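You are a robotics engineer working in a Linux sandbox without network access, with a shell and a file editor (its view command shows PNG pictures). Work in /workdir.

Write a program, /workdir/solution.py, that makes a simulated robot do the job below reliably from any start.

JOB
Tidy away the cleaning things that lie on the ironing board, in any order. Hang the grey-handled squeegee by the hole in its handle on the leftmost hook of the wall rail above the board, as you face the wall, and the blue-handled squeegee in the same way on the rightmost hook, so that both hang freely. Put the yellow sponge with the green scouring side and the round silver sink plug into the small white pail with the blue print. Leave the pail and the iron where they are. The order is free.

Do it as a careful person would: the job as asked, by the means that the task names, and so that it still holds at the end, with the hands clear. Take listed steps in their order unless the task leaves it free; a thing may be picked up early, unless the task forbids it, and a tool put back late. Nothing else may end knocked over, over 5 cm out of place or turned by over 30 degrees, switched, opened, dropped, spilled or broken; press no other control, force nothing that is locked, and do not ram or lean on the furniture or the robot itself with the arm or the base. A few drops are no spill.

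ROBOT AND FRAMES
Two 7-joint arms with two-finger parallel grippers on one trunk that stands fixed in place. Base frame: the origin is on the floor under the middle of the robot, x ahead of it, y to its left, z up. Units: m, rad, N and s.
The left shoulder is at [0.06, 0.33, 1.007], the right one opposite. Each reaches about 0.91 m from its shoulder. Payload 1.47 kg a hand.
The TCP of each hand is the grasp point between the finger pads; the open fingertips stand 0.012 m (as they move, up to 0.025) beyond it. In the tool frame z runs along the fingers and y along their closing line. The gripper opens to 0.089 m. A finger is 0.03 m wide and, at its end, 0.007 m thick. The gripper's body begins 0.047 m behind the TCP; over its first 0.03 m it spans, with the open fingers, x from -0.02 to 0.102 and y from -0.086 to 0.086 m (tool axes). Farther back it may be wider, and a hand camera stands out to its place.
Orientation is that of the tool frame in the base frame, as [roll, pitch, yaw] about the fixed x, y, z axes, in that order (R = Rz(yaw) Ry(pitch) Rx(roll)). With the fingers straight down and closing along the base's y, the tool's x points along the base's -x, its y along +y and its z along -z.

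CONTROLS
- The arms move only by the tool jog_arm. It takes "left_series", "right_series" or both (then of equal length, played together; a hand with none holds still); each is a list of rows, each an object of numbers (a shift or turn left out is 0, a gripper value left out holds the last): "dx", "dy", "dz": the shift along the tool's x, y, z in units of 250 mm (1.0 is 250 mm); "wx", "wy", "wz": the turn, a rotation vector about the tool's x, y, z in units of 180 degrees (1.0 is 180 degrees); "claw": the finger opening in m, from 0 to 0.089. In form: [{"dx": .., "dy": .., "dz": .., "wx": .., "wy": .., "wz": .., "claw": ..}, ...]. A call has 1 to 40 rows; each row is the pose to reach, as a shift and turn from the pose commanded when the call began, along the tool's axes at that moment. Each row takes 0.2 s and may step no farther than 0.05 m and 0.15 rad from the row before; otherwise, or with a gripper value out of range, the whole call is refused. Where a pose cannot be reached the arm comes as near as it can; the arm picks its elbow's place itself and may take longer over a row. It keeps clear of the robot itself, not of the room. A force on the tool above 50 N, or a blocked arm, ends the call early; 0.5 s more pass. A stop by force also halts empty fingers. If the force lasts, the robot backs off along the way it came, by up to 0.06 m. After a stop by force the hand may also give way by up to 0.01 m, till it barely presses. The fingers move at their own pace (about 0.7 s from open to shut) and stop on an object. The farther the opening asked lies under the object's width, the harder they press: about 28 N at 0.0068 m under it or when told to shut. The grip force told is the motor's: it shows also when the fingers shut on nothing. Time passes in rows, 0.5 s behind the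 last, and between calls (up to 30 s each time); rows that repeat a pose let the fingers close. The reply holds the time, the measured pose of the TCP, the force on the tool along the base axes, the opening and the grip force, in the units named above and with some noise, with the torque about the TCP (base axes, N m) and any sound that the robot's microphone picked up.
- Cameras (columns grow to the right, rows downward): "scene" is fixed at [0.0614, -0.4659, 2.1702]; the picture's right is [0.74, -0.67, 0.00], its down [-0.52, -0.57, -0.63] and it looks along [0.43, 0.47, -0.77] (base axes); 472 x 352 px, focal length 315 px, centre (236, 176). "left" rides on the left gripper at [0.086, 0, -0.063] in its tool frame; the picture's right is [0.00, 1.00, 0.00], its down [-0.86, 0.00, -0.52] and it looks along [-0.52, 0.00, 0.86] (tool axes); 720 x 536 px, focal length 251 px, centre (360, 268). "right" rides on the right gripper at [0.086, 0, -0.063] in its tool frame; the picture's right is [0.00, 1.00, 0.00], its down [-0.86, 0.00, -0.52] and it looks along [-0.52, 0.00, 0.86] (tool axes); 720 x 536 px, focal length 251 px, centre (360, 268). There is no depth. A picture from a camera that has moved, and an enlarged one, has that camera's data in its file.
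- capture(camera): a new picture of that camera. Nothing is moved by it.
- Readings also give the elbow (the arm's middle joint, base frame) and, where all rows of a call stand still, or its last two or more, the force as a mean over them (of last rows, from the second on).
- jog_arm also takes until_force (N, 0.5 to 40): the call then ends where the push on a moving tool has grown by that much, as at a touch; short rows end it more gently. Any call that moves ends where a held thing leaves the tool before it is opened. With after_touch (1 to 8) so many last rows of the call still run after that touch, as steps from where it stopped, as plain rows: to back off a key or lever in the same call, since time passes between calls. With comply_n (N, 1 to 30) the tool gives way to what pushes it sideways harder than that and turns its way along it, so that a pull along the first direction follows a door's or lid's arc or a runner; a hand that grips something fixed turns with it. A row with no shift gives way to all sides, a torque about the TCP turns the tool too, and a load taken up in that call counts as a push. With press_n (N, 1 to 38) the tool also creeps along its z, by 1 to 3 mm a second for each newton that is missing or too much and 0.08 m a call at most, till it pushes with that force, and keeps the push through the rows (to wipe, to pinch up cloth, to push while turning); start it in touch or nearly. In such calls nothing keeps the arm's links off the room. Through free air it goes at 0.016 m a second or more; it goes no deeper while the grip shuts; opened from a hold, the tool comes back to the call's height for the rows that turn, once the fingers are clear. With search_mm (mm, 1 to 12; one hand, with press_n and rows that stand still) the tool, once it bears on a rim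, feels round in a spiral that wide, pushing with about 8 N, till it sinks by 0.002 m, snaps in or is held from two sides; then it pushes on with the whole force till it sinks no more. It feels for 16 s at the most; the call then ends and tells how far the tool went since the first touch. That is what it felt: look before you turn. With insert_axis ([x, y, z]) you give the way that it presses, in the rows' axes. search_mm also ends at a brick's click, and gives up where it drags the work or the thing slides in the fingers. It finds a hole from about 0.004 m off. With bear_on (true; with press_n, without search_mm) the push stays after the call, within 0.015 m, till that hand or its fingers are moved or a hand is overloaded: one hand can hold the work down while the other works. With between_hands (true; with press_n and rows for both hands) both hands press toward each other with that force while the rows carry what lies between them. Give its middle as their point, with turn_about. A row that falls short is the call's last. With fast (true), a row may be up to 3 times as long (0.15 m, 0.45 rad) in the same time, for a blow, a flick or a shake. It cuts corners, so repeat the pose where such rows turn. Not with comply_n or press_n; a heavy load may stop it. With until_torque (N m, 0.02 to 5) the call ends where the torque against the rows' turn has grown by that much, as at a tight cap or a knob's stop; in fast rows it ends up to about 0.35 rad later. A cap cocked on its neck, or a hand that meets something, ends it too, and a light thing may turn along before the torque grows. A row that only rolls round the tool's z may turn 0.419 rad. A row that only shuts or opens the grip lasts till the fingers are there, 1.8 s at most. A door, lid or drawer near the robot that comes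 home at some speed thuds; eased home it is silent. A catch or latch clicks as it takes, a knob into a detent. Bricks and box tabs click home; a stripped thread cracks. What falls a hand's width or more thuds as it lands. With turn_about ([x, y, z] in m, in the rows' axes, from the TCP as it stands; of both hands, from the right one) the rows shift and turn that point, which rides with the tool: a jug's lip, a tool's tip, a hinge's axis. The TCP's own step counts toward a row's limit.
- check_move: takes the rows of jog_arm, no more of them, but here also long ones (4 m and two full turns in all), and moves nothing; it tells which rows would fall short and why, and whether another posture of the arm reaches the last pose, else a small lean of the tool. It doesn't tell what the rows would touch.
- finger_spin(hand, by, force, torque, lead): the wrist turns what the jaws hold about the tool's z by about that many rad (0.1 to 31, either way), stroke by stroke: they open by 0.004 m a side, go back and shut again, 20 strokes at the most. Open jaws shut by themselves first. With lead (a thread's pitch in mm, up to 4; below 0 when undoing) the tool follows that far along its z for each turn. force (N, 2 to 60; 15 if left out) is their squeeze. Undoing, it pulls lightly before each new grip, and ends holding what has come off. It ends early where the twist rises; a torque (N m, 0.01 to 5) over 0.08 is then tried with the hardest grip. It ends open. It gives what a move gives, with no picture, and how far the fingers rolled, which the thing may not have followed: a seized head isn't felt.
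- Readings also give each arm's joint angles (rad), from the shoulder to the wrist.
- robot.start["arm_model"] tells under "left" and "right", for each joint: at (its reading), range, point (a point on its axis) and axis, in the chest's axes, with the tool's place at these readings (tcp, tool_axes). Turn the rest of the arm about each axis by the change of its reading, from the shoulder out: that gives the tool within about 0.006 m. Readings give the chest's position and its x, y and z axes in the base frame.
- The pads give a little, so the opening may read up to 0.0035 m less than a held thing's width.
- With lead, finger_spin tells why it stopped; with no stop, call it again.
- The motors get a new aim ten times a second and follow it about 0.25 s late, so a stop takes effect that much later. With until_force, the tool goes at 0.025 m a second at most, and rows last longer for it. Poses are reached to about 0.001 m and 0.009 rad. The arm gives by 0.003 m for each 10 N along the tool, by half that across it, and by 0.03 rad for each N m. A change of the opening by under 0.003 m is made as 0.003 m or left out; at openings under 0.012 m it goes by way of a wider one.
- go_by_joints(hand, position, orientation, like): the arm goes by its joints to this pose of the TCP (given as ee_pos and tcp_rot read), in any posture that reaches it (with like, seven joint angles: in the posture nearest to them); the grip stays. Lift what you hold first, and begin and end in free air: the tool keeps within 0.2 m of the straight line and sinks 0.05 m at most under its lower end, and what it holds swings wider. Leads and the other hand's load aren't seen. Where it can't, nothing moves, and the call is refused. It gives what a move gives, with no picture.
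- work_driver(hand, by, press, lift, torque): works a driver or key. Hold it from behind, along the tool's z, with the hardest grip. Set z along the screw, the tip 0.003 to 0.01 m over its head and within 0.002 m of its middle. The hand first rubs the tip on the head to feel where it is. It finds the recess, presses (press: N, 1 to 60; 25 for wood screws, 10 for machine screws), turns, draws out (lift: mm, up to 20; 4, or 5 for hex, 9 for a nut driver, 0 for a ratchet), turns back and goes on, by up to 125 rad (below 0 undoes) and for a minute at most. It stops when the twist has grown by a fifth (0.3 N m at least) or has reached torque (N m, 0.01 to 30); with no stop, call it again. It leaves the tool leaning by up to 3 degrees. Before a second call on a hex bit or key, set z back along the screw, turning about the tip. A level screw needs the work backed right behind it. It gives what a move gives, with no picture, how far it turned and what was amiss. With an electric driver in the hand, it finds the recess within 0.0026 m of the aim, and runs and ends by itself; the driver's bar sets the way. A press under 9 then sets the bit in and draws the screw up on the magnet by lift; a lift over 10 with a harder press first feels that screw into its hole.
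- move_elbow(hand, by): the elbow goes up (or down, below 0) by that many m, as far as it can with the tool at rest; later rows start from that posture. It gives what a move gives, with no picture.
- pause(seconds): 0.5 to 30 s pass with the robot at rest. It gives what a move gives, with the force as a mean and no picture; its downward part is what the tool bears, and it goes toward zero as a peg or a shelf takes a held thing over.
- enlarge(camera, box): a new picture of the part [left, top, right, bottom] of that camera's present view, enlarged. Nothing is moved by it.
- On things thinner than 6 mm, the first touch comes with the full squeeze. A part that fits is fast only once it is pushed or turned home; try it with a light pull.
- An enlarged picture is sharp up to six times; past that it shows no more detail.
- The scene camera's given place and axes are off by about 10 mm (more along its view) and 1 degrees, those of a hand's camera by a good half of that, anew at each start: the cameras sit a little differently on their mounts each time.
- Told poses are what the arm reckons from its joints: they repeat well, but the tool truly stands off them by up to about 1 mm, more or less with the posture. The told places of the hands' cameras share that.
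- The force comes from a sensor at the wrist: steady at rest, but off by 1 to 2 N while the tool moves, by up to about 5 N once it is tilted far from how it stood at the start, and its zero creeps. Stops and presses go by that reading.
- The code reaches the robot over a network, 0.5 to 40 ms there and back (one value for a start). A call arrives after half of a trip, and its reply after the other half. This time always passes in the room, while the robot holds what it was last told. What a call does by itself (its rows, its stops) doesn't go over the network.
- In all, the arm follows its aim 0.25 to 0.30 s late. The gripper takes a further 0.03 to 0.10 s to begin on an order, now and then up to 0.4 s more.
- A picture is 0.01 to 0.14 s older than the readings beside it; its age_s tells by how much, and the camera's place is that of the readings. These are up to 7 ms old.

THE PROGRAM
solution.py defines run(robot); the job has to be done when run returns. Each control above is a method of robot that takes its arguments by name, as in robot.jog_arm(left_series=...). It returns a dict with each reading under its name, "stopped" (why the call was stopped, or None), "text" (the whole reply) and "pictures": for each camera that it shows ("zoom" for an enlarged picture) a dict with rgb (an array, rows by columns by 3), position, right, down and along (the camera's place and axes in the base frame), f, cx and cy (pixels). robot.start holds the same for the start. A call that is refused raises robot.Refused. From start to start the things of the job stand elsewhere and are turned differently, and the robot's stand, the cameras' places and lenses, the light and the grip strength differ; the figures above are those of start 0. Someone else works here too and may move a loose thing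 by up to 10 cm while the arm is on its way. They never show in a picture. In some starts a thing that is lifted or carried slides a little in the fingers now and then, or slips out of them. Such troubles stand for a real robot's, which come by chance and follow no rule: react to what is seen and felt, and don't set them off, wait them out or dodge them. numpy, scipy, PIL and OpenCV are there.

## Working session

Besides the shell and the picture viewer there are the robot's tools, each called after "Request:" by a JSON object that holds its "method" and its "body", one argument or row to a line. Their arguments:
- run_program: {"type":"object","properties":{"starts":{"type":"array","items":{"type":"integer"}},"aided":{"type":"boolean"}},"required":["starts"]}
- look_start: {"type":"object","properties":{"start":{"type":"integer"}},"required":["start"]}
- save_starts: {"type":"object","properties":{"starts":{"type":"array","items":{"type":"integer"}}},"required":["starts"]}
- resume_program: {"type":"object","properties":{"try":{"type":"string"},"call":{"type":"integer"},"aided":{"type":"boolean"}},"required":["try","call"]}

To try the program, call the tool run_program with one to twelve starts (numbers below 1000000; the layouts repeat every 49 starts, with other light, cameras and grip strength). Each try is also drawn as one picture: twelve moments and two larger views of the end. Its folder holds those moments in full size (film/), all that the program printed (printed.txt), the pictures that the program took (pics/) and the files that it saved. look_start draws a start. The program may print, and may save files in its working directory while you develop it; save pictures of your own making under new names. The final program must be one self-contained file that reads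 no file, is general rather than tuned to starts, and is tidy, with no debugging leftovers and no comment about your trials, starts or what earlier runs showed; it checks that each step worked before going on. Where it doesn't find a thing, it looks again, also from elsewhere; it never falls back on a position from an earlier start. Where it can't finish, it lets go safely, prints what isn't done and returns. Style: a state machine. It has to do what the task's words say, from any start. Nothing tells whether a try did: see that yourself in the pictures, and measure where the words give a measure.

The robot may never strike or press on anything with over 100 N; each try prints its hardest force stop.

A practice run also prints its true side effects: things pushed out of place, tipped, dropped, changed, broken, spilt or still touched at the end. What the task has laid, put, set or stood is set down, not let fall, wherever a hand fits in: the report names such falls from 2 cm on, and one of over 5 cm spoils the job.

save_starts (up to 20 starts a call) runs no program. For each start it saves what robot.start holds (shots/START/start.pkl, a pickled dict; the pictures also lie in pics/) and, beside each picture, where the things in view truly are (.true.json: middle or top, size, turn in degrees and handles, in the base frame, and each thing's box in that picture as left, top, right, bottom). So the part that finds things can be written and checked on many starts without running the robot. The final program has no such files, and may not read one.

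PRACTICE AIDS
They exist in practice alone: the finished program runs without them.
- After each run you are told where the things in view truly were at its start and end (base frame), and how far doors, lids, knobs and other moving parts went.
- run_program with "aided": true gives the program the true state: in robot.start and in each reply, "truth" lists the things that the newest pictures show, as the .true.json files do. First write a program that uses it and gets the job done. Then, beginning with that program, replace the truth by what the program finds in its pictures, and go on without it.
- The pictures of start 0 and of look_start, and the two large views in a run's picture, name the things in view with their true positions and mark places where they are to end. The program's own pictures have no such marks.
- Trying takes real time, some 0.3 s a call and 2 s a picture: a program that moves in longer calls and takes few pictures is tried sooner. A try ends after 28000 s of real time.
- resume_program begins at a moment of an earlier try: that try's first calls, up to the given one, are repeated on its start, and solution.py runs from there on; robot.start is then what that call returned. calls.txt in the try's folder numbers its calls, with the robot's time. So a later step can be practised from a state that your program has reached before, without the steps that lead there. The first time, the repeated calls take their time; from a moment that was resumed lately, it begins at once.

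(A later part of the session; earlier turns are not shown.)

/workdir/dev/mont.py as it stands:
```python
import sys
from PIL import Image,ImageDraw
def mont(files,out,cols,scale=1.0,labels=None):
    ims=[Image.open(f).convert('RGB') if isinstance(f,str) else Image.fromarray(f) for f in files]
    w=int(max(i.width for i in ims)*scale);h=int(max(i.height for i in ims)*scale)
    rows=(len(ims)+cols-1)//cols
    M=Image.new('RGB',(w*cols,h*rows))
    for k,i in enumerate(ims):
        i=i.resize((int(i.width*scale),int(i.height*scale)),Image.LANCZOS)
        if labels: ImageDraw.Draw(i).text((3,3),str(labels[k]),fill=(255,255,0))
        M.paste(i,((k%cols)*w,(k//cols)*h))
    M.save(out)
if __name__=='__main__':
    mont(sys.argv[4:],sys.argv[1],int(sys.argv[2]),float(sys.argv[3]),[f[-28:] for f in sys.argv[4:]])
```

View /workdir/view/a.png

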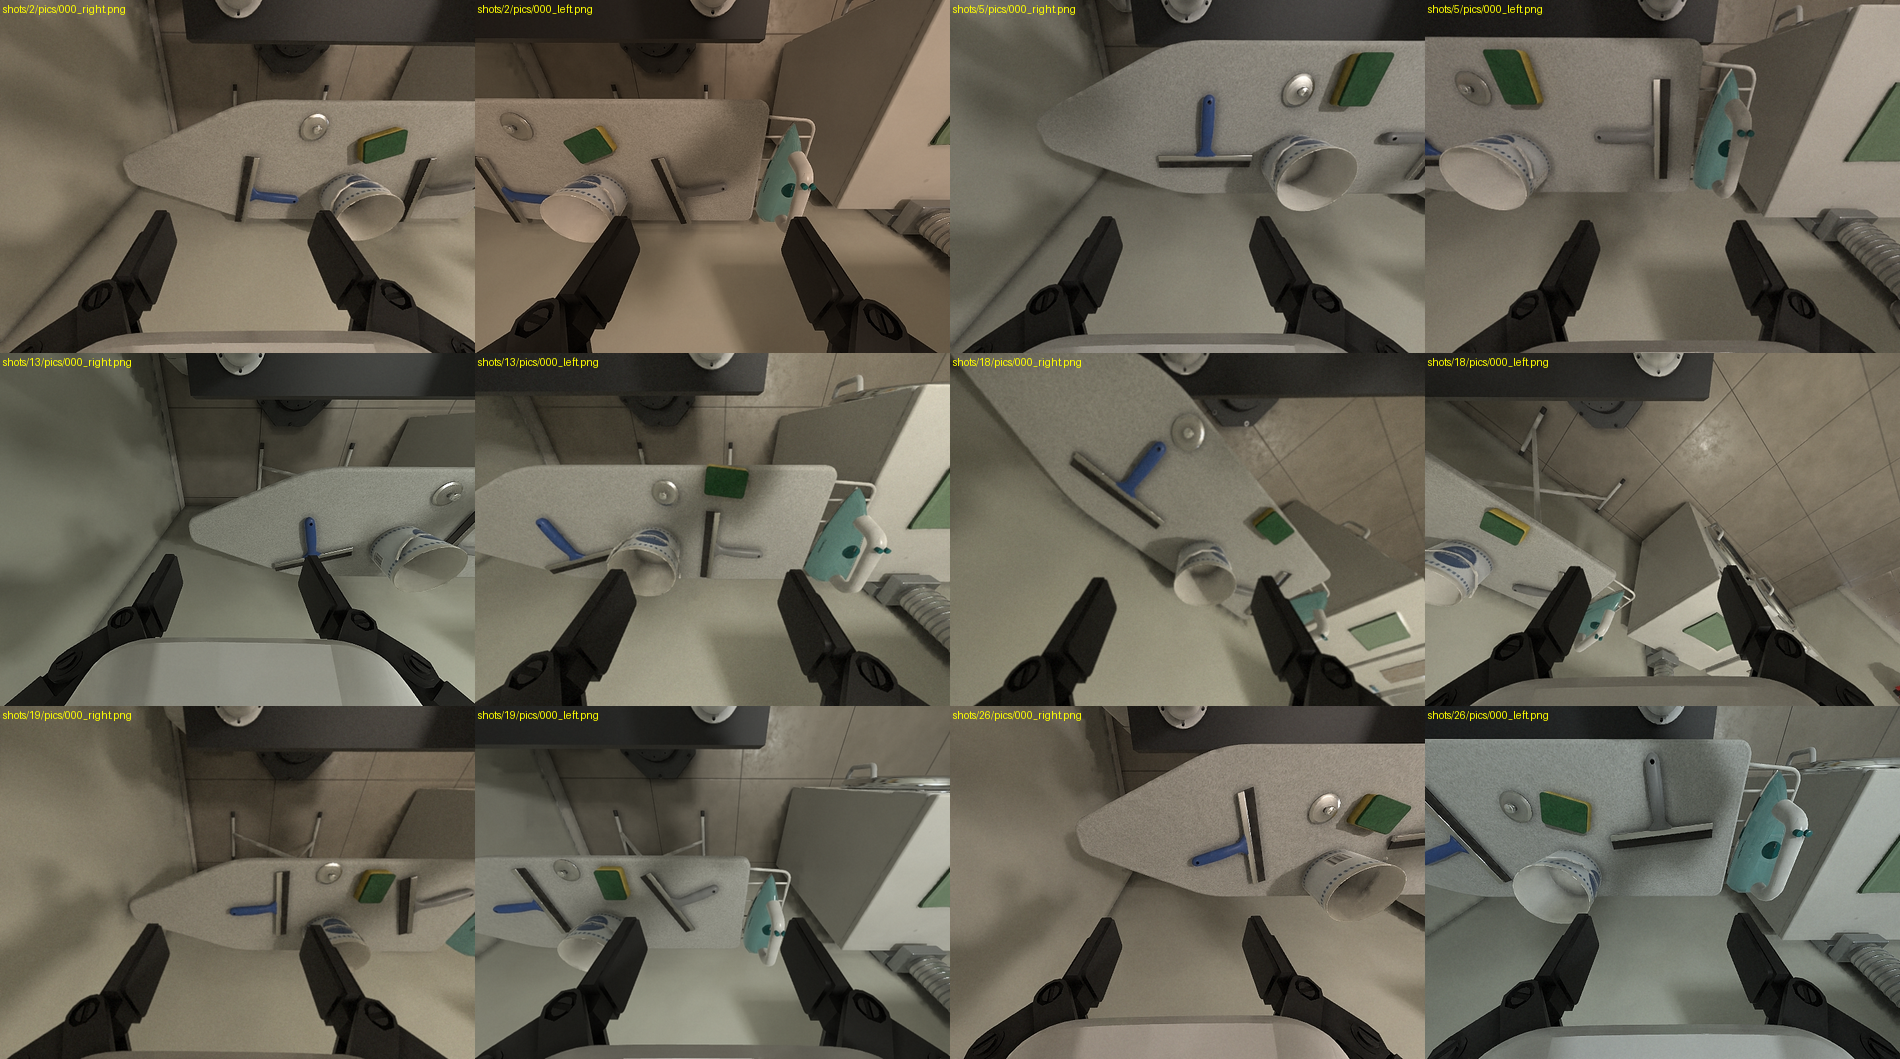

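```bash
cd /workdir; cat > dev/mounts.py <<'E'
import pickle,numpy as np
from scipy.spatial.transform import Rotation as Rot
np.set_printoptions(precision=3,suppress=True,linewidth=200)
A=[]
for s in range(49):
    d=pickle.load(open(f'shots/{s}/start.pkl','rb'))
    for h in('left','right'):
        R=Rot.from_euler('xyz',d[h+'_tcp_rot']).as_matrix();p=np.array(d[h+'_ee_pos'])
        c=d['pictures'][h]
        A.append(np.r_[R.T@(c['position']-p),R.T@c['along'],R.T@c['right'],c['f'],c['rgb'].shape[:2],d[h+'_joint angles']])
A=np.array(A);print(A.min(0));print(A.max(0));print(A.std(0));print(A[:8])
E
python3 dev/mounts.py; python3 - <<'E'
import json,glob,collections
c=collections.Counter()
for f in glob.glob('/workdir/shots/*/pics/000_scene.true.json'):
    for t in json.load(open(f))['things']: c[t['name']]+=1
print(c)
for s in (18,41,13,9):
    print(s,[ (t['name'],t.get('centre'),t.get('size'),t.get('foot_top_z')) for t in json.load(open(f'/workdir/shots/{s}/pics/000_scene.true.json'))['things'] if t['name'] not in('plug','sponge','squeegee','yogurt pail','pail handle')])
E
```

```text
[  0.082  -0.001  -0.062  -0.52   -0.003   0.854  -0.003   1.     -0.004 251.4   536.    720.      0.963  -0.915  -0.574   1.688  -0.559   2.004  -2.691]
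[  0.087   0.     -0.055  -0.515   0.003   0.857   0.002   1.      0.003 251.4   536.    720.      1.564  -0.67   -0.466   1.735  -0.314   2.204  -2.304]
[0.001 0.001 0.001 0.001 0.001 0.001 0.001 0.    0.001 0.    0.    0.    0.234 0.097 0.037 0.019 0.096 0.079 0.153]
[[  0.086  -0.001  -0.062  -0.516  -0.      0.856   0.      1.      0.001 251.4   536.    720.      1.52   -0.894  -0.571   1.693  -0.541   2.182  -2.334]
 [  0.086  -0.     -0.062  -0.516  -0.      0.857   0.      1.      0.001 251.4   536.    720.      1.054  -0.702  -0.497   1.73   -0.349   2.025  -2.641]
 [  0.087  -0.001  -0.062  -0.517  -0.001   0.856  -0.002   1.      0.001 251.4   536.    720.      1.52   -0.895  -0.571   1.693  -0.541   2.183  -2.335]
 [  0.086  -0.     -0.062  -0.517  -0.      0.856  -0.      1.      0.    251.4   536.    720.      1.054  -0.702  -0.497   1.731  -0.349   2.025  -2.641]
 [  0.087  -0.001  -0.062  -0.518   0.001   0.855   0.001   1.     -0.    251.4   536.    720.      1.52   -0.895  -0.571   1.693  -0.541   2.183  -2.335]
 [  0.086  -0.     -0.062  -0.518  -0.      0.855   0.002   1.      0.001 251.4   536.    720.      1.054  -0.702  -0.497   1.73   -0.351   2.025  -2.639]
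 [  0.087  -0.001  -0.062  -0.517   0.002   0.856   0.001   1.     -0.001 251.4   536.    720.      1.52   -0.895  -0.569   1.693  -0.541   2.183  -2.335]
 [  0.086   0.     -0.062  -0.517   0.      0.856  -0.      1.     -0.    251.4   536.    720.      1.052  -0.7    -0.497   1.73   -0.351   2.025  -2.641]]
Counter({'squeegee': 98, 'wool wash bottle': 58, 'plug': 49, 'yogurt pail': 49, 'left laundry hook rail hook': 49, 'right laundry hook rail hook': 49, 'sponge': 49, 'iron heat dial': 43, 'pail handle': 37, 'iron': 28, 'cedar balls box': 11, 'ironing starch bottle': 2, 'ironing board': 1})
18 [('left laundry hook rail hook', None, [0.008, 0.015], None), ('right laundry hook rail hook', None, [0.008, 0.015], None), ('ironing board', [0.471, -0.3, 0.439], [1.251, 0.38, 0.881], [-0.002, 0.879])]
41 [('left laundry hook rail hook', None, [0.008, 0.015], None), ('right laundry hook rail hook', None, [0.008, 0.015], None)]
13 [('left laundry hook rail hook', None, [0.008, 0.015], None), ('right laundry hook rail hook', None, [0.008, 0.015], None), ('wool wash bottle', [0.556, 0.607, 1.465], [0.08, 0.08, 0.21], [1.36, 1.57])]
9 [('left laundry hook rail hook', None, [0.008, 0.015], None), ('right laundry hook rail hook', None, [0.008, 0.015], None), ('wool wash bottle', [0.506, 0.457, 1.465], [0.08, 0.08, 0.21], [1.36, 1.57]), ('cedar balls box', [0.497, 0.568, 1.43], [0.1, 0.06, 0.14], [1.36, 1.5]), ('wool wash bottle', [0.602, 0.456, 1.465], [0.08, 0.08, 0.21], [1.36, 1.57]), ('iron heat dial', [0.475, 0.541, 0.939], None, None), ('cedar balls box', [0.577, 0.569, 1.43], [0.1, 0.06, 0.14], [1.36, 1.5]), ('iron', [0.46, 0.541, 0.936], [0.28, 0.115, 0.151], [0.86, 1.012]), ('ironing starch bottle', [0.505, 0.675, 1.47], [0.068, 0.068, 0.22], [1.36, 1.58])]
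```

```bash
cd /workdir; cat > dev/lib0.py <<'E'
import numpy as np, pickle
from scipy.spatial.transform import Rotation as Rot
np.set_printoptions(precision=4,suppress=True,linewidth=200)
def unit(v):
    v=np.asarray(v,float); return v/np.linalg.norm(v)
def frame(z,x):
    z=unit(z); x=np.asarray(x,float); x=unit(x-z*(x@z)); return np.c_[x,np.cross(z,x),z]
class Bot:
    def __init__(s,robot):
        s.r=robot; s.last=dict(robot.start); s.log=[]
    def up(s,rep):
        s.last.update(rep); return rep
    def pose(s,h):
        return np.array(s.last[h+'_ee_pos']),Rot.from_euler('xyz',s.last[h+'_tcp_rot']).as_matrix()
    def move(s,h,p,R,claw=None,step=0.04,astep=0.13,**kw):
        while True:
            p0,R0=s.pose(h)
            d=R0.T@(np.asarray(p)-p0); w=Rot.from_matrix(R0.T@R).as_rotvec()
            n=int(max(1,np.ceil(np.linalg.norm(d)/step),np.ceil(np.linalg.norm(w)/astep)))
            rows=[]
            for k in range(1,min(n,40)+1):
                a=d*k/n/.25; b=w*k/n/np.pi
                row=dict(dx=a[0],dy=a[1],dz=a[2],wx=b[0],wy=b[1],wz=b[2])
                if claw is not None: row['claw']=claw
                rows.append({k:float(v) for k,v in row.items()})
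            rep=s.up(s.r.jog_arm(**{h+'_series':rows},**kw))
            p1,R1=s.pose(h)
            print('move',h,'t',rep['clock'],'err',p1-p,Rot.from_matrix(R1@R.T).as_rotvec(),'q',rep[h+'_joint angles'],rep['stopped'],list(rep['pictures']))
            if n<=40 or rep['stopped']: return rep
    def joints(s,h,p,R,like=None):
        kw={} if like is None else dict(like=[float(v) for v in like])
        rep=s.up(s.r.go_by_joints(hand=h,position=[float(v) for v in p],orientation=[float(v) for v in Rot.from_matrix(R).as_euler('xyz')],**kw))
        p1,R1=s.pose(h)
        print('joints',h,'t',rep['clock'],'err',p1-p,Rot.from_matrix(R1@R.T).as_rotvec(),'q',rep[h+'_joint angles'],rep['stopped'])
        return rep
    def cap(s,h,name):
        rep=s.up(s.r.capture(camera=h)); pic=rep['pictures'][h]
        s.keep(name,h,pic,rep); return pic
    def zoom(s,h,box,name):
        rep=s.up(s.r.enlarge(camera=h,box=[int(v) for v in box])); pic=rep['pictures']['zoom']
        print('zoom',box,pic['rgb'].shape,pic['f'],pic['cx'],pic['cy'],rep['clock'] if 'clock' in rep else None)
        s.keep(name,h,pic,rep); return pic
    def keep(s,name,h,pic,rep):
        from PIL import Image
        Image.fromarray(pic['rgb']).save(name+'.png')
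        pickle.dump(dict(pic=pic,hand=h,pose=s.pose(h) if h!='scene' else None,truth=rep.get('truth')),open(name+'.pkl','wb'))
def proj(c,P):
    d=np.asarray(P)-c['position']
    return np.stack([c['cx']+c['f']*(d@c['right'])/(d@c['along']),c['cy']+c['f']*(d@c['down'])/(d@c['along'])],-1)
CAMP=np.array([0.086,0,-0.062]); CAMA=unit([-0.516,0,0.856])
def lookpose(eye,target,xhint):
    a=unit(np.asarray(target)-eye); F=frame(a,xhint); T=frame(CAMA,[1,0,0]); R=F@T.T
    return np.asarray(eye)-R@CAMP,R
E
cat dev/lib0.py > solution.py; cat >> solution.py <<'E'
def around(pic,P,w):
    u=proj(pic,P); h=w*536/720
    l=np.clip(u[0]-w/2,0,720-w); t=np.clip(u[1]-h/2,0,536-h)
    return [l,t,l+w,t+h]
def run(robot):
    b=Bot(robot)
    print(robot.start.get('truth'))
    hook=np.array([0.64,0.2,1.555])
    # squeegee from above
    sq=np.array([0.392,0.414,0.892]); hd=np.array([0.422,0.429,0.891])
    p,R=lookpose(sq+[0,0,0.22],sq,[-1,0,0]); b.move('left',p,R)
    pic=b.cap('left','sq_top'); b.zoom('left',around(pic,hd+unit(hd-sq)*0.02,180),'sq_top_z')
    p,R=lookpose(hd+[-0.04,-0.14,0.12],hd,[0,0,1]); 
    p,R=lookpose(hd+[-0.13,0.0,0.14],hd,[0,0,-1]); 
    p,R=lookpose(hd+[-0.05,0.13,0.16],hd,[-0.3,1,0]); b.move('left',p,R)
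    pic=b.cap('left','sq_side'); b.zoom('left',around(pic,hd,240),'sq_side_z')
    b.move('left',[0.33,0.33,1.23],frame([0,0,-1],[-1,0,0]))
    p,R=lookpose(np.array([0.25,0.2,1.45]),hook+[0,-0.1,0],[0,0,-1]); b.move('left',p,R)
    pic=b.cap('left','rail_far')
    p,R=lookpose(np.array([0.42,0.2,1.52]),hook,[0,0,-1]); b.move('left',p,R)
    pic=b.cap('left','hook_front'); b.zoom('left',around(pic,hook,180),'hook_front_z')
    p,R=lookpose(np.array([0.47,0.36,1.52]),hook,[0,0,-1]); b.move('left',p,R)
    pic=b.cap('left','hook_side'); b.zoom('left',around(pic,hook,180),'hook_side_z')
    p,R=lookpose(np.array([0.47,0.04,1.52]),hook,[0,0,-1]); b.move('left',p,R)
    pic=b.cap('left','hook_side2'); b.zoom('left',around(pic,hook,180),'hook_side2_z')
    print(b.last['text'])
E
```

```text
(no output)
```

Request:
{"method": "run_program", "body": {
  "starts": [0],
  "aided": true
}}

```text
start 0: the program ran to its end; ended at 16 s after 18 calls; force stops 0; side effects: none; picture: runs/004_start0/film.png
truly, at the start (base frame, m): plug middle [0.338, 0.026, 0.893], turned 4.0 degrees; yogurt pail middle [0.489, 0.098, 0.937], turned -165.0 degrees; squeegee middle [0.392, 0.414, 0.892], turned 116.0 degrees; left laundry hook rail hook top [0.64, 0.2, 1.555], turned -90.0 degrees; squeegee middle [0.379, -0.135, 0.892], turned -10.0 degrees; right laundry hook rail hook top [0.64, -0.3, 1.555], turned -90.0 degrees; sponge middle [0.261, 0.147, 0.895], turned 52.0 degrees; pail handle middle [0.477, 0.144, 0.949], turned to -0.0 degrees (shut 0.0, open 200.0); wool wash bottle middle [0.456, 0.657, 1.465], turned -117.0 degrees; iron heat dial middle [0.425, 0.647, 0.939], turned to 0.0 degrees (shut 0.0, open 270.0); wool wash bottle middle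 [0.552, 0.656, 1.465], turned -98.0 degrees
truly, at the end (base frame, m): plug middle [0.338, 0.026, 0.893], turned 4.0 degrees; yogurt pail middle [0.489, 0.098, 0.937], turned -165.0 degrees; squeegee middle [0.392, 0.414, 0.892], turned 116.0 degrees; left laundry hook rail hook top [0.64, 0.2, 1.555], turned -90.0 degrees; squeegee middle [0.379, -0.135, 0.892], turned -10.0 degrees; right laundry hook rail hook top [0.64, -0.3, 1.555], turned -90.0 degrees; sponge middle [0.261, 0.147, 0.895], turned 52.0 degrees
truly, parts that move: pail handle turns from 0 (shut) to 200 (open) degrees: -0 at the start, -0 to -0 on the way, -0 at the end; iron heat dial turns from 0 (shut) to 270 (open) degrees: 0 at the start, 0 to 0 on the way, 0 at the end
ash bottle', 'centre': [0.456, 0.657, 1.465], 'size': [0.08, 0.08, 0.21], 'yaw': -117.0, 'tilt': 0, 'foot_top_z': [1.36, 1.57]}, {'name': 'iron heat dial', 'centre': [0.425, 0.647, 0.939], 'handles': [[0.425, 0.647, 0.94]], 'moves': 'turns', 'axis': [0.0, 0.0, -1.0], 'pivot': [0.425, 0.647, 0.934], 'now': 0.0, 'shut_open': [0.0, 270.0]}, {'name': 'wool wash bottle', 'centre': [0.552, 0.656, 1.465], 'size': [0.08, 0.08, 0.21], 'yaw': -98.0, 'tilt': 0, 'foot_top_z': [1.36, 1.57]}]
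move left t 1.6 err [-0.0495 -0.0434  0.0986] [ 0.0032 -0.2475 -0.0178] q [1.639, -0.946, -0.974, 1.775, -0.599, 2.147, -2.464] stopped in row 6 (left hand): the arm was blocked; the commanded pose is now the measured one []
zoom [np.float64(322.58818772935973), np.float64(231.9924657987861), np.float64(502.58818772935973), np.float64(365.9924657987861)] (536, 720, 3) 1005.7 152.0 148.0 None
move left t 3.2 err [-0.0164 -0.0917  0.0992] [0.2305 0.3833 1.1329] q [1.628, -1.009, -0.937, 1.831, -0.665, 2.133, -2.567] stopped in row 3 (left hand): the arm was blocked; the commanded pose is now the measured one []
zoom [np.float64(288.3513440253957), np.float64(184.30715187479694), np.float64(528.3513440253957), np.float64(362.97381854146363)] (536, 720, 3) 754.3 216.0 253.0 None
move left t 5.2 err [ 0.0003  0.0018 -0.0001] [-0.0056  0.002   0.0056] q [1.508, -0.885, -0.579, 1.686, -0.536, 2.176, -2.349] None []
move left t 8.1 err [-0.0014 -0.0018 -0.    ] [ 0.003  -0.0004 -0.0054] q [1.553, -0.782, -0.098, 1.641, -1.182, 1.471, -2.367] None []
move left t 10.8 err [ 0.0015  0.0006 -0.0007] [-0.0002 -0.0009  0.003 ] q [1.717, -0.098, -1.023, 0.801, -0.702, 1.319, -2.724] None []
zoom [np.float64(270.21781611484), np.float64(202.3201086722433), np.float64(450.21781611484), np.float64(336.3201086722433)] (536, 720, 3) 1005.7 360.0 264.0 None
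move left t 12.9 err [-0.0087 -0.036  -0.0009] [-0.0003 -0.0008  0.2851] q [2.288, -0.578, -0.752, 0.698, -1.187, 1.517, -3.058] None []
zoom [np.float64(266.71426257293496), np.float64(204.71264952756144), np.float64(446.71426257293496), np.float64(338.71264952756144)] (536, 720, 3) 1005.7 376.0 256.0 None
move left t 15.4 err [-0.0056  0.0868 -0.001 ] [ 0.0013 -0.0082 -0.6697] q [3.025, -0.312, -1.602, 0.506, -1.48, 1.604, -2.644] None []
zoom [np.float64(273.995140819011), np.float64(207.6099734088495), np.float64(453.995140819011), np.float64(341.6099734088495)] (536, 720, 3) 1005.7 348.0 244.0 None
4.00 times; it has an f, cx and cy of its own
```

```bash
cd /workdir; ls runs/004_start0 runs/004_start0/*/; cat runs/004_start0/calls.txt | cut -c1-200; cd runs/004_start0; python3 ../../dev/mont.py ../../view/a.png 3 0.85 sq_top.png sq_top_z.png sq_side_z.png rail_far.png hook_front.png hook_front_z.png hook_side.png hook_side_z.png hook_side2_z.png
```

```text
runs/004_start0:
calls.txt
film
film.png
hook_front.pkl
hook_front.png
hook_front_z.pkl
hook_front_z.png
hook_side.pkl
hook_side.png
hook_side2.pkl
hook_side2.png
hook_side2_z.pkl
hook_side2_z.png
hook_side_z.pkl
hook_side_z.png
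pics
printed.txt
rail_far.pkl
rail_far.png
solution.py
sq_side.pkl
sq_side.png
sq_side_z.pkl
sq_side_z.png
sq_top.pkl
sq_top.png
sq_top_z.pkl
sq_top_z.png

runs/004_start0/film/:
00_0s.png
01_0s.png
02_5s.png
03_5s.png
04_5s.png
05_5s.png
06_11s.png
07_11s.png
08_11s.png
09_11s.png
10_16s.png
11_16s.png

runs/004_start0/pics/:
000_left.json
000_left.png
000_right.json
000_right.png
000_scene.json
000_scene.png
002_left.json
002_left.png
003_zoom.json
003_zoom.png
005_left.json
005_left.png
006_zoom.json
006_zoom.png
010_left.json
010_left.png
013_left.json
013_left.png
014_zoom.json
014_zoom.png
016_left.json
016_left.png
017_zoom.json
017_zoom.png
019_left.json
019_left.png
020_zoom.json
020_zoom.png
1 1.6 s jog_arm
2 1.7 s capture
3 1.9 s enlarge
4 3.2 s jog_arm
5 3.3 s capture
6 3.5 s enlarge
7 5.2 s jog_arm
8 8.1 s jog_arm
9 8.1 s capture
10 10.8 s jog_arm
11 10.9 s capture
12 11.1 s enlarge
13 12.9 s jog_arm
14 13.0 s capture
15 13.2 s enlarge
16 15.4 s jog_arm
17 15.5 s capture
18 15.8 s enlarge
```

View /workdir/runs/004_start0/film.png

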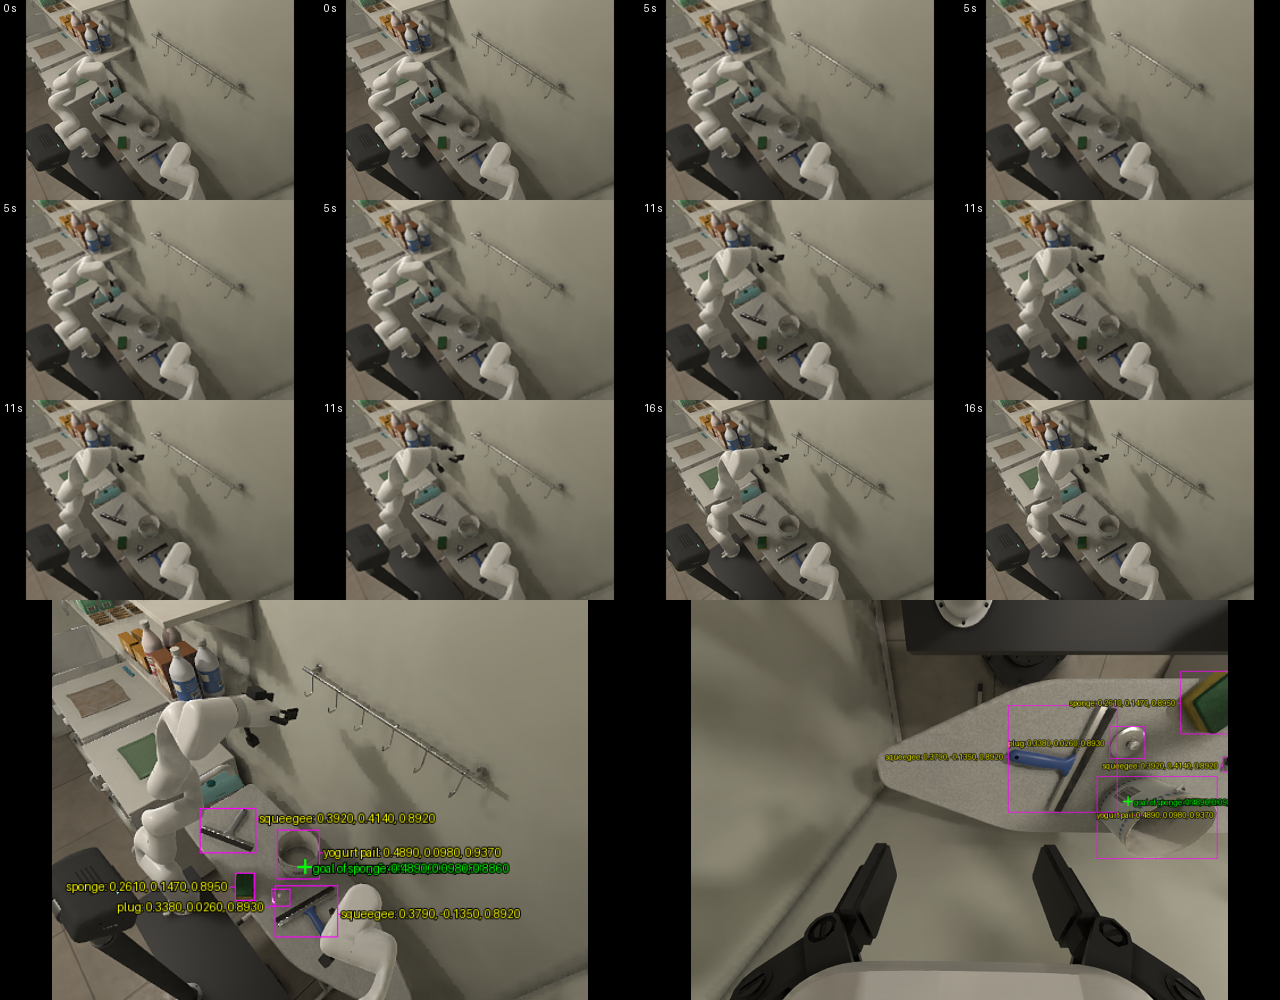

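View /workdir/view/a.png

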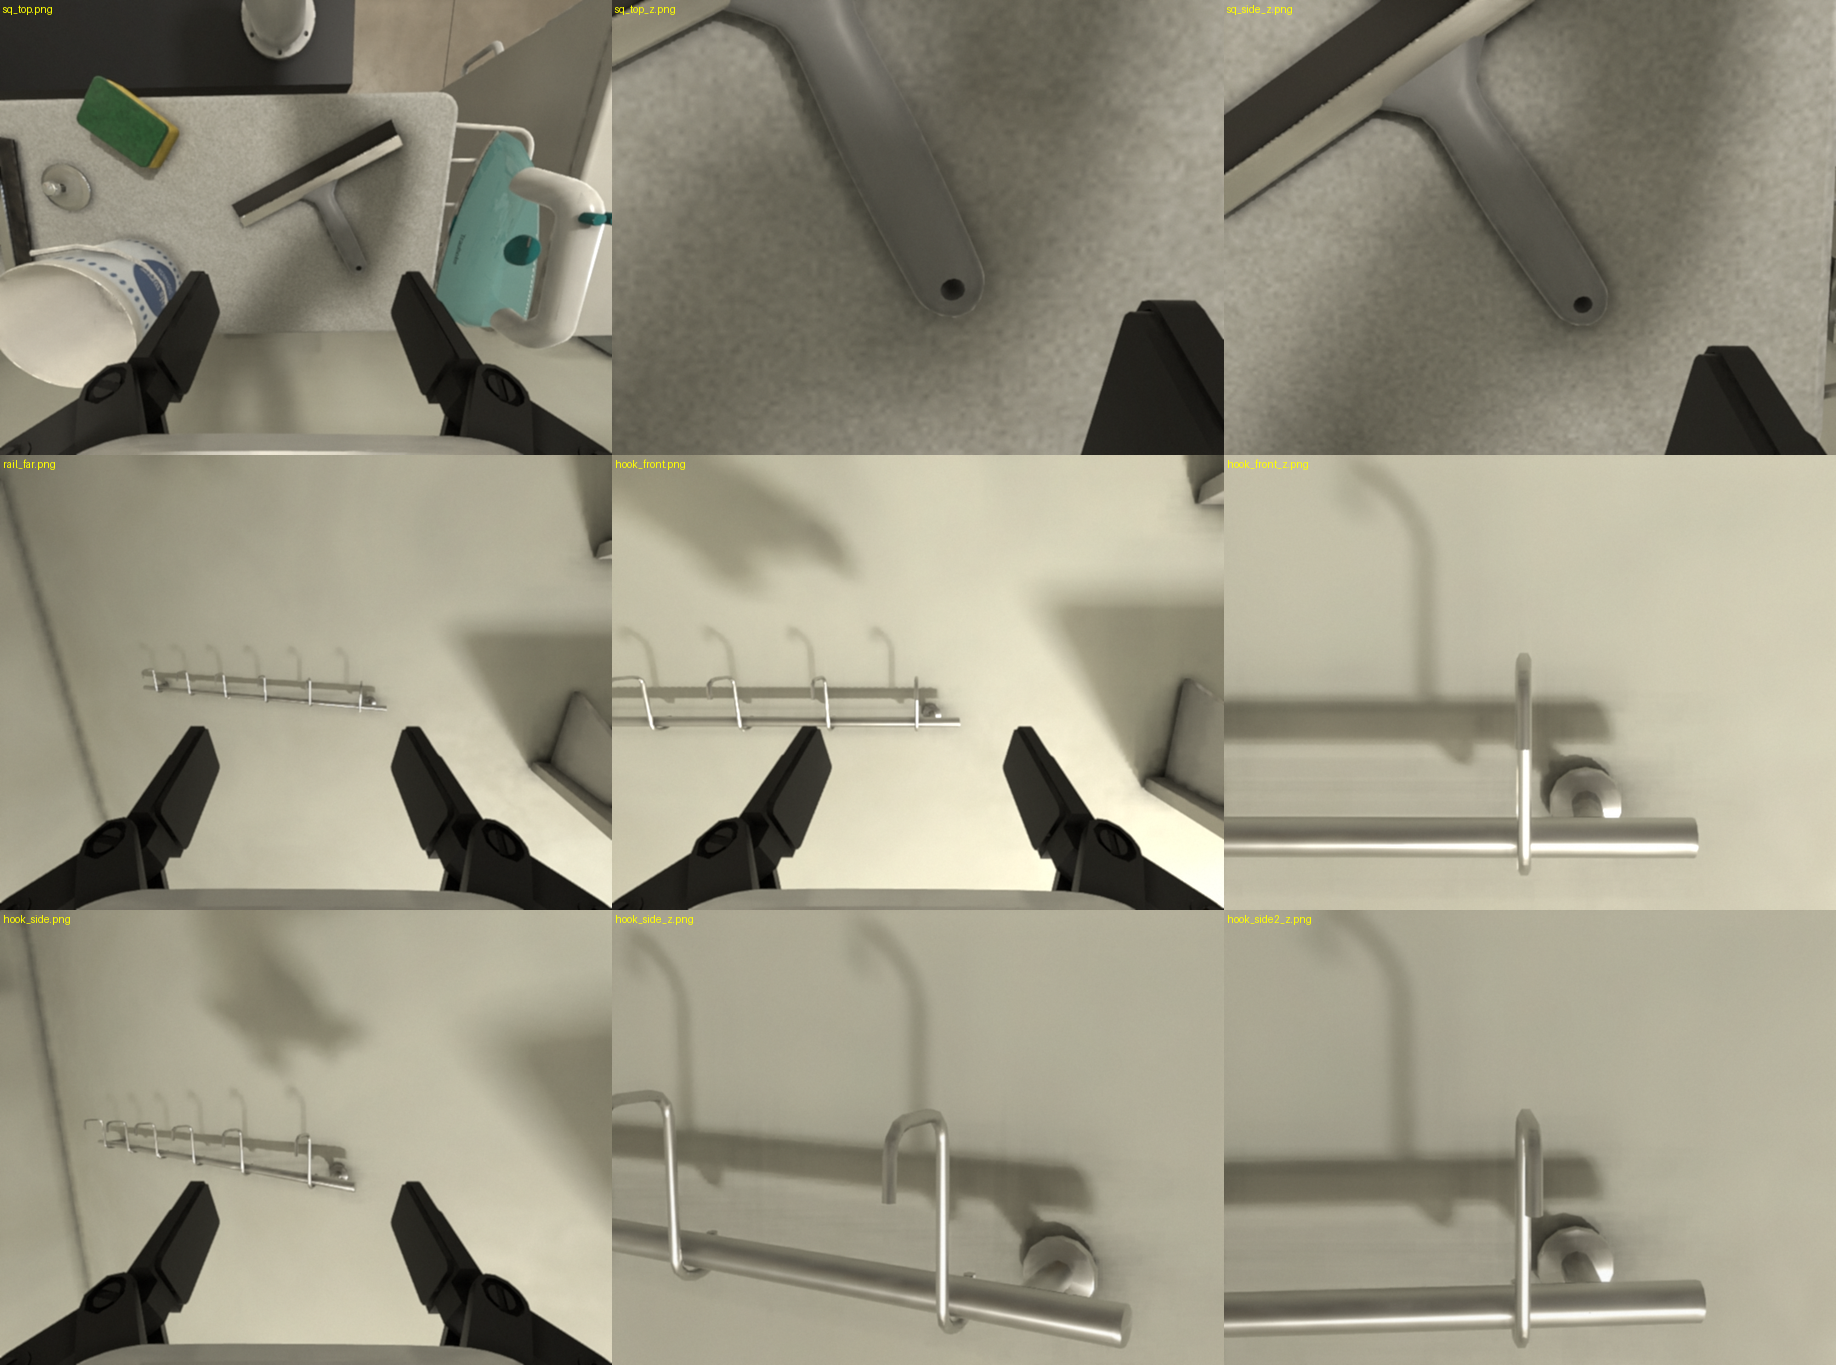

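```bash
cd /workdir; cat > dev/kin0.py <<'E'
import numpy as np
def rotm(a,t):
    c,s=np.cos(t),np.sin(t); x,y,z=a; C=1-c
    return np.array([[c+x*x*C,x*y*C-z*s,x*z*C+y*s],[y*x*C+z*s,c+y*y*C,y*z*C-x*s],[z*x*C-y*s,z*y*C+x*s,c+z*z*C]])
class Kin:
    def __init__(s,start,h):
        m=start['arm_model'][h]; c=np.array(start['chest position'])
        s.at=np.array(m['at']); s.lim=np.array(m['range']); s.pt=np.array(m['point'])+c; s.ax=np.array(m['axis']); s.ax/=np.linalg.norm(s.ax,axis=1)[:,None]
        s.tcp=np.array(m['tcp'])+c; s.R0=np.array(m['tool_axes']).T
    def fk(s,q):
        R=np.eye(3); t=np.zeros(3); P=[];A=[]
        for i in range(7):
            P.append(R@s.pt[i]+t); A.append(R@s.ax[i])
            Ri=rotm(s.ax[i],q[i]-s.at[i]); t=t+R@(s.pt[i]-Ri@s.pt[i]); R=R@Ri
        return R@s.tcp+t,R@s.R0,np.array(P),np.array(A)
E
python3 - <<'E'
import sys;sys.path.insert(0,'dev')
from lib0 import *; from kin0 import *
d=pickle.load(open('shots/0/start.pkl','rb'))
k=Kin(d,'left')
for q in ([1.639, -0.946, -0.974, 1.775, -0.599, 2.147, -2.464],[1.628, -1.009, -0.937, 1.831, -0.665, 2.133, -2.567],[0]*7):
    p,R,P,A=k.fk(q);print(p,R[:,2]);print(P[2:]); 
print(A)
k=Kin(d,'right');p,R,P,A=k.fk([0]*7);print(p,R,P,A)
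E
cat runs/004_start0/printed.txt | tail -22
```

```text
[0.3844 0.3712 1.1126] [-0.2918  0.0098 -0.9564]
[[0.0762 0.5671 1.1784]
 [0.1184 0.547  1.2024]
 [0.4006 0.4173 1.3661]
 [0.4006 0.4173 1.3661]
 [0.4281 0.3697 1.2559]]
[0.3864 0.3777 1.1037] [-0.2428  0.0262 -0.9697]
[[0.0742 0.5776 1.1631]
 [0.1155 0.5587 1.1895]
 [0.3908 0.4209 1.3582]
 [0.3908 0.4209 1.3582]
 [0.4228 0.3738 1.249 ]]
[-0.0408  0.3301  1.8892] [0.0001 0.     1.    ]
[[ 0.06    0.3301  1.3   ]
 [ 0.1126  0.3301  1.3   ]
 [ 0.0351  0.3301  1.6425]
 [ 0.0351  0.3301  1.6425]
 [-0.0409  0.3301  1.7394]]
[[ 0.      0.     -1.    ]
 [-0.0001  1.      0.    ]
 [-0.0001  0.0001 -1.    ]
 [-0.0001  1.     -0.    ]
 [-0.0001  0.0001 -1.    ]
 [-0.0001  1.      0.    ]
 [-0.0001 -0.     -1.    ]]
[-0.041  -0.3298  1.8893] [[-1.  0.  0.]
 [-0. -1.  0.]
 [ 0.  0.  1.]] [[ 0.06   -0.3299  1.007 ]
 [ 0.06   -0.3299  1.007 ]
 [ 0.0599 -0.3299  1.3   ]
 [ 0.1125 -0.3298  1.3   ]
 [ 0.035  -0.3298  1.6426]
 [ 0.035  -0.3298  1.6426]
 [-0.0409 -0.3298  1.7395]] [[ 0.      0.      1.    ]
 [-0.0001  1.      0.    ]
 [ 0.      0.0001  1.    ]
 [-0.0001  1.     -0.0001]
 [ 0.      0.      1.    ]
 [-0.0001  1.     -0.    ]
 [ 0.      0.      1.    ]]
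[{'name': 'plug', 'centre': [0.338, 0.026, 0.893], 'size': [0.068, 0.068, 0.027], 'yaw': 4.0, 'tilt': 0, 'foot_top_z': [0.879, 0.906], 'handles': [[0.338, 0.026, 0.902]]}, {'name': 'yogurt pail', 'centre': [0.489, 0.098, 0.937], 'size': [0.162, 0.162, 0.115], 'yaw': -165.0, 'tilt': 0, 'foot_top_z': [0.879, 0.994]}, {'name': 'squeegee', 'centre': [0.392, 0.414, 0.892], 'size': [0.25, 0.18, 0.025], 'yaw': 116.0, 'tilt': 0, 'foot_top_z': [0.879, 0.904], 'handles': [[0.422, 0.429, 0.891]]}, {'name': 'left laundry hook rail hook', 'top': [0.64, 0.2, 1.555], 'size': [0.008, 0.015], 'yaw': -90.0}, {'name': 'squeegee', 'centre': [0.379, -0.135, 0.892], 'size': [0.25, 0.18, 0.025], 'yaw': -10.0, 'tilt': 0, 'foot_top_z': [0.879, 0.904], 'handles': [[0.373, -0.168, 0.891]]}, {'name': 'right laundry hook rail hook', 'top': [0.64, -0.3, 1.555], 'size': [0.008, 0.015], 'yaw': -90.0}, {'name': 'sponge', 'centre': [0.261, 0.147, 0.895], 'size': [0.095, 0.065, 0.032], 'yaw': 52.0, 'tilt': 0, 'foot_top_z': [0.879, 0.911]}, {'name': 'pail handle', 'centre': [0.477, 0.144, 0.949], 'handles': [[0.47, 0.17, 0.931]], 'moves': 'turns', 'axis': [0.97, 0.26, 0.0], 'pivot': [0.489, 0.098, 0.979], 'now': -0.0, 'shut_open': [0.0, 200.0]}, {'name': 'wool wash bottle', 'centre': [0.456, 0.657, 1.465], 'size': [0.08, 0.08, 0.21], 'yaw': -117.0, 'tilt': 0, 'foot_top_z': [1.36, 1.57]}, {'name': 'iron heat dial', 'centre': [0.425, 0.647, 0.939], 'handles': [[0.425, 0.647, 0.94]], 'moves': 'turns', 'axis': [0.0, 0.0, -1.0], 'pivot': [0.425, 0.647, 0.934], 'now': 0.0, 'shut_open': [0.0, 270.0]}, {'name': 'wool wash bottle', 'centre': [0.552, 0.656, 1.465], 'size': [0.08, 0.08, 0.21], 'yaw': -98.0, 'tilt': 0, 'foot_top_z': [1.36, 1.57]}]
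move left t 1.6 err [-0.0495 -0.0434  0.0986] [ 0.0032 -0.2475 -0.0178] q [1.639, -0.946, -0.974, 1.775, -0.599, 2.147, -2.464] stopped in row 6 (left hand): the arm was blocked; the commanded pose is now the measured one []
zoom [np.float64(322.58818772935973), np.float64(231.9924657987861), np.float64(502.58818772935973), np.float64(365.9924657987861)] (536, 720, 3) 1005.7 152.0 148.0 None
move left t 3.2 err [-0.0164 -0.0917  0.0992] [0.2305 0.3833 1.1329] q [1.628, -1.009, -0.937, 1.831, -0.665, 2.133, -2.567] stopped in row 3 (left hand): the arm was blocked; the commanded pose is now the measured one []
zoom [np.float64(288.3513440253957), np.float64(184.30715187479694), np.float64(528.3513440253957), np.float64(362.97381854146363)] (536, 720, 3) 754.3 216.0 253.0 None
move left t 5.2 err [ 0.0003  0.0018 -0.0001] [-0.0056  0.002   0.0056] q [1.508, -0.885, -0.579, 1.686, -0.536, 2.176, -2.349] None []
move left t 8.1 err [-0.0014 -0.0018 -0.    ] [ 0.003  -0.0004 -0.0054] q [1.553, -0.782, -0.098, 1.641, -1.182, 1.471, -2.367] None []
move left t 10.8 err [ 0.0015  0.0006 -0.0007] [-0.0002 -0.0009  0.003 ] q [1.717, -0.098, -1.023, 0.801, -0.702, 1.319, -2.724] None []
zoom [np.float64(270.21781611484), np.float64(202.3201086722433), np.float64(450.21781611484), np.float64(336.3201086722433)] (536, 720, 3) 1005.7 360.0 264.0 None
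move left t 12.9 err [-0.0087 -0.036  -0.0009] [-0.0003 -0.0008  0.2851] q [2.288, -0.578, -0.752, 0.698, -1.187, 1.517, -3.058] None []
zoom [np.float64(266.71426257293496), np.float64(204.71264952756144), np.float64(446.71426257293496), np.float64(338.71264952756144)] (536, 720, 3) 1005.7 376.0 256.0 None
move left t 15.4 err [-0.0056  0.0868 -0.001 ] [ 0.0013 -0.0082 -0.6697] q [3.025, -0.312, -1.602, 0.506, -1.48, 1.604, -2.644] None []
zoom [np.float64(273.995140819011), np.float64(207.6099734088495), np.float64(453.995140819011), np.float64(341.6099734088495)] (536, 720, 3) 1005.7 348.0 244.0 None
4.00 times; it has an f, cx and cy of its own
```

View /workdir/runs/004_start0/film/02_5s.png

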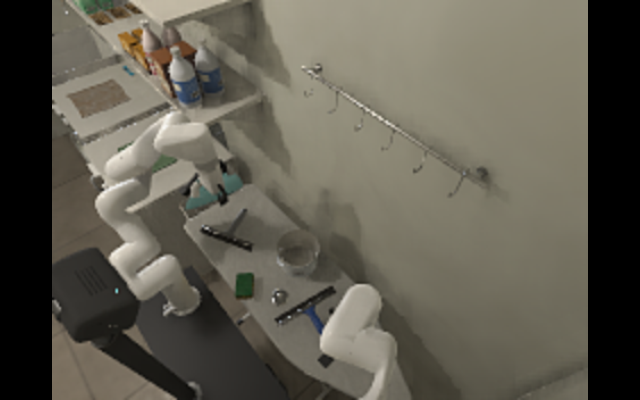

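```bash
cd /workdir; cat > dev/grid.py <<'E'
import sys;sys.path.insert(0,'dev')
from lib0 import *
import json,cv2
def shot(s):
    d=pickle.load(open(f'shots/{s}/start.pkl','rb')); t=json.load(open(f'shots/{s}/pics/000_scene.true.json'))['things']
    return d,t
def roomframe(t):
    l=np.array([a for a in t if a['name'].startswith('left')][0]['top']);r=np.array([a for a in t if a['name'].startswith('right')][0]['top'])
    y=unit(l-r); return np.r_[l[:2],0],np.c_[np.cross(y,[0,0,1]),y,[0,0,1]]
def drawbox(im,c,k,o,R,lo,hi,col):
    import itertools
    V=np.array(list(itertools.product(*zip(lo,hi))))
    for i in range(8):
        for j in range(i):
            if bin(i^j).count('1')==1:
                P=(V[i]+np.linspace(0,1,30)[:,None]*(V[j]-V[i]))@R.T+o
                P=P[(P-c['position'])@c['along']>0.05]
                if len(P)>1: cv2.polylines(im,[(proj(c,P)*k).astype(np.int32)],False,col,1,cv2.LINE_AA)
if __name__=='__main__':
    from mont import mont
    ims=[]
    for s in (0,2,13,23,9,42):
        d,t=shot(s);c=d['pictures']['scene'];k=1.35
        im=cv2.resize(c['rgb'],None,fx=k,fy=k,interpolation=cv2.INTER_CUBIC);o,R=roomframe(t)
        drawbox(im,c,k,o,R,[-0.24,0.37,1.34],[0.06,1.2,1.36],(255,0,0))
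        drawbox(im,c,k,o,R,[-0.24,0.37,1.72],[0.06,1.2,1.74],(255,0,0))
        drawbox(im,c,k,o,R,[-1.5,-1.1,0],[0.06,-1.1,2.0],(0,255,0))
        drawbox(im,c,k,np.zeros(3),np.eye(3),[-0.2,-0.09,1.52],[-0.0,0.09,1.62],(0,0,255))
        drawbox(im,c,k,np.zeros(3),np.eye(3),[-0.14,-0.02,0.74],[-0.10,0.02,1.52],(0,0,255))
        drawbox(im,c,k,np.zeros(3),np.eye(3),[-0.15,-0.45,0.72],[0.15,0.45,0.74],(0,255,255))
        ims.append(im)
    mont(ims,'view/a.png',3)
E
python3 dev/grid.py
```

```text
(no output)
```

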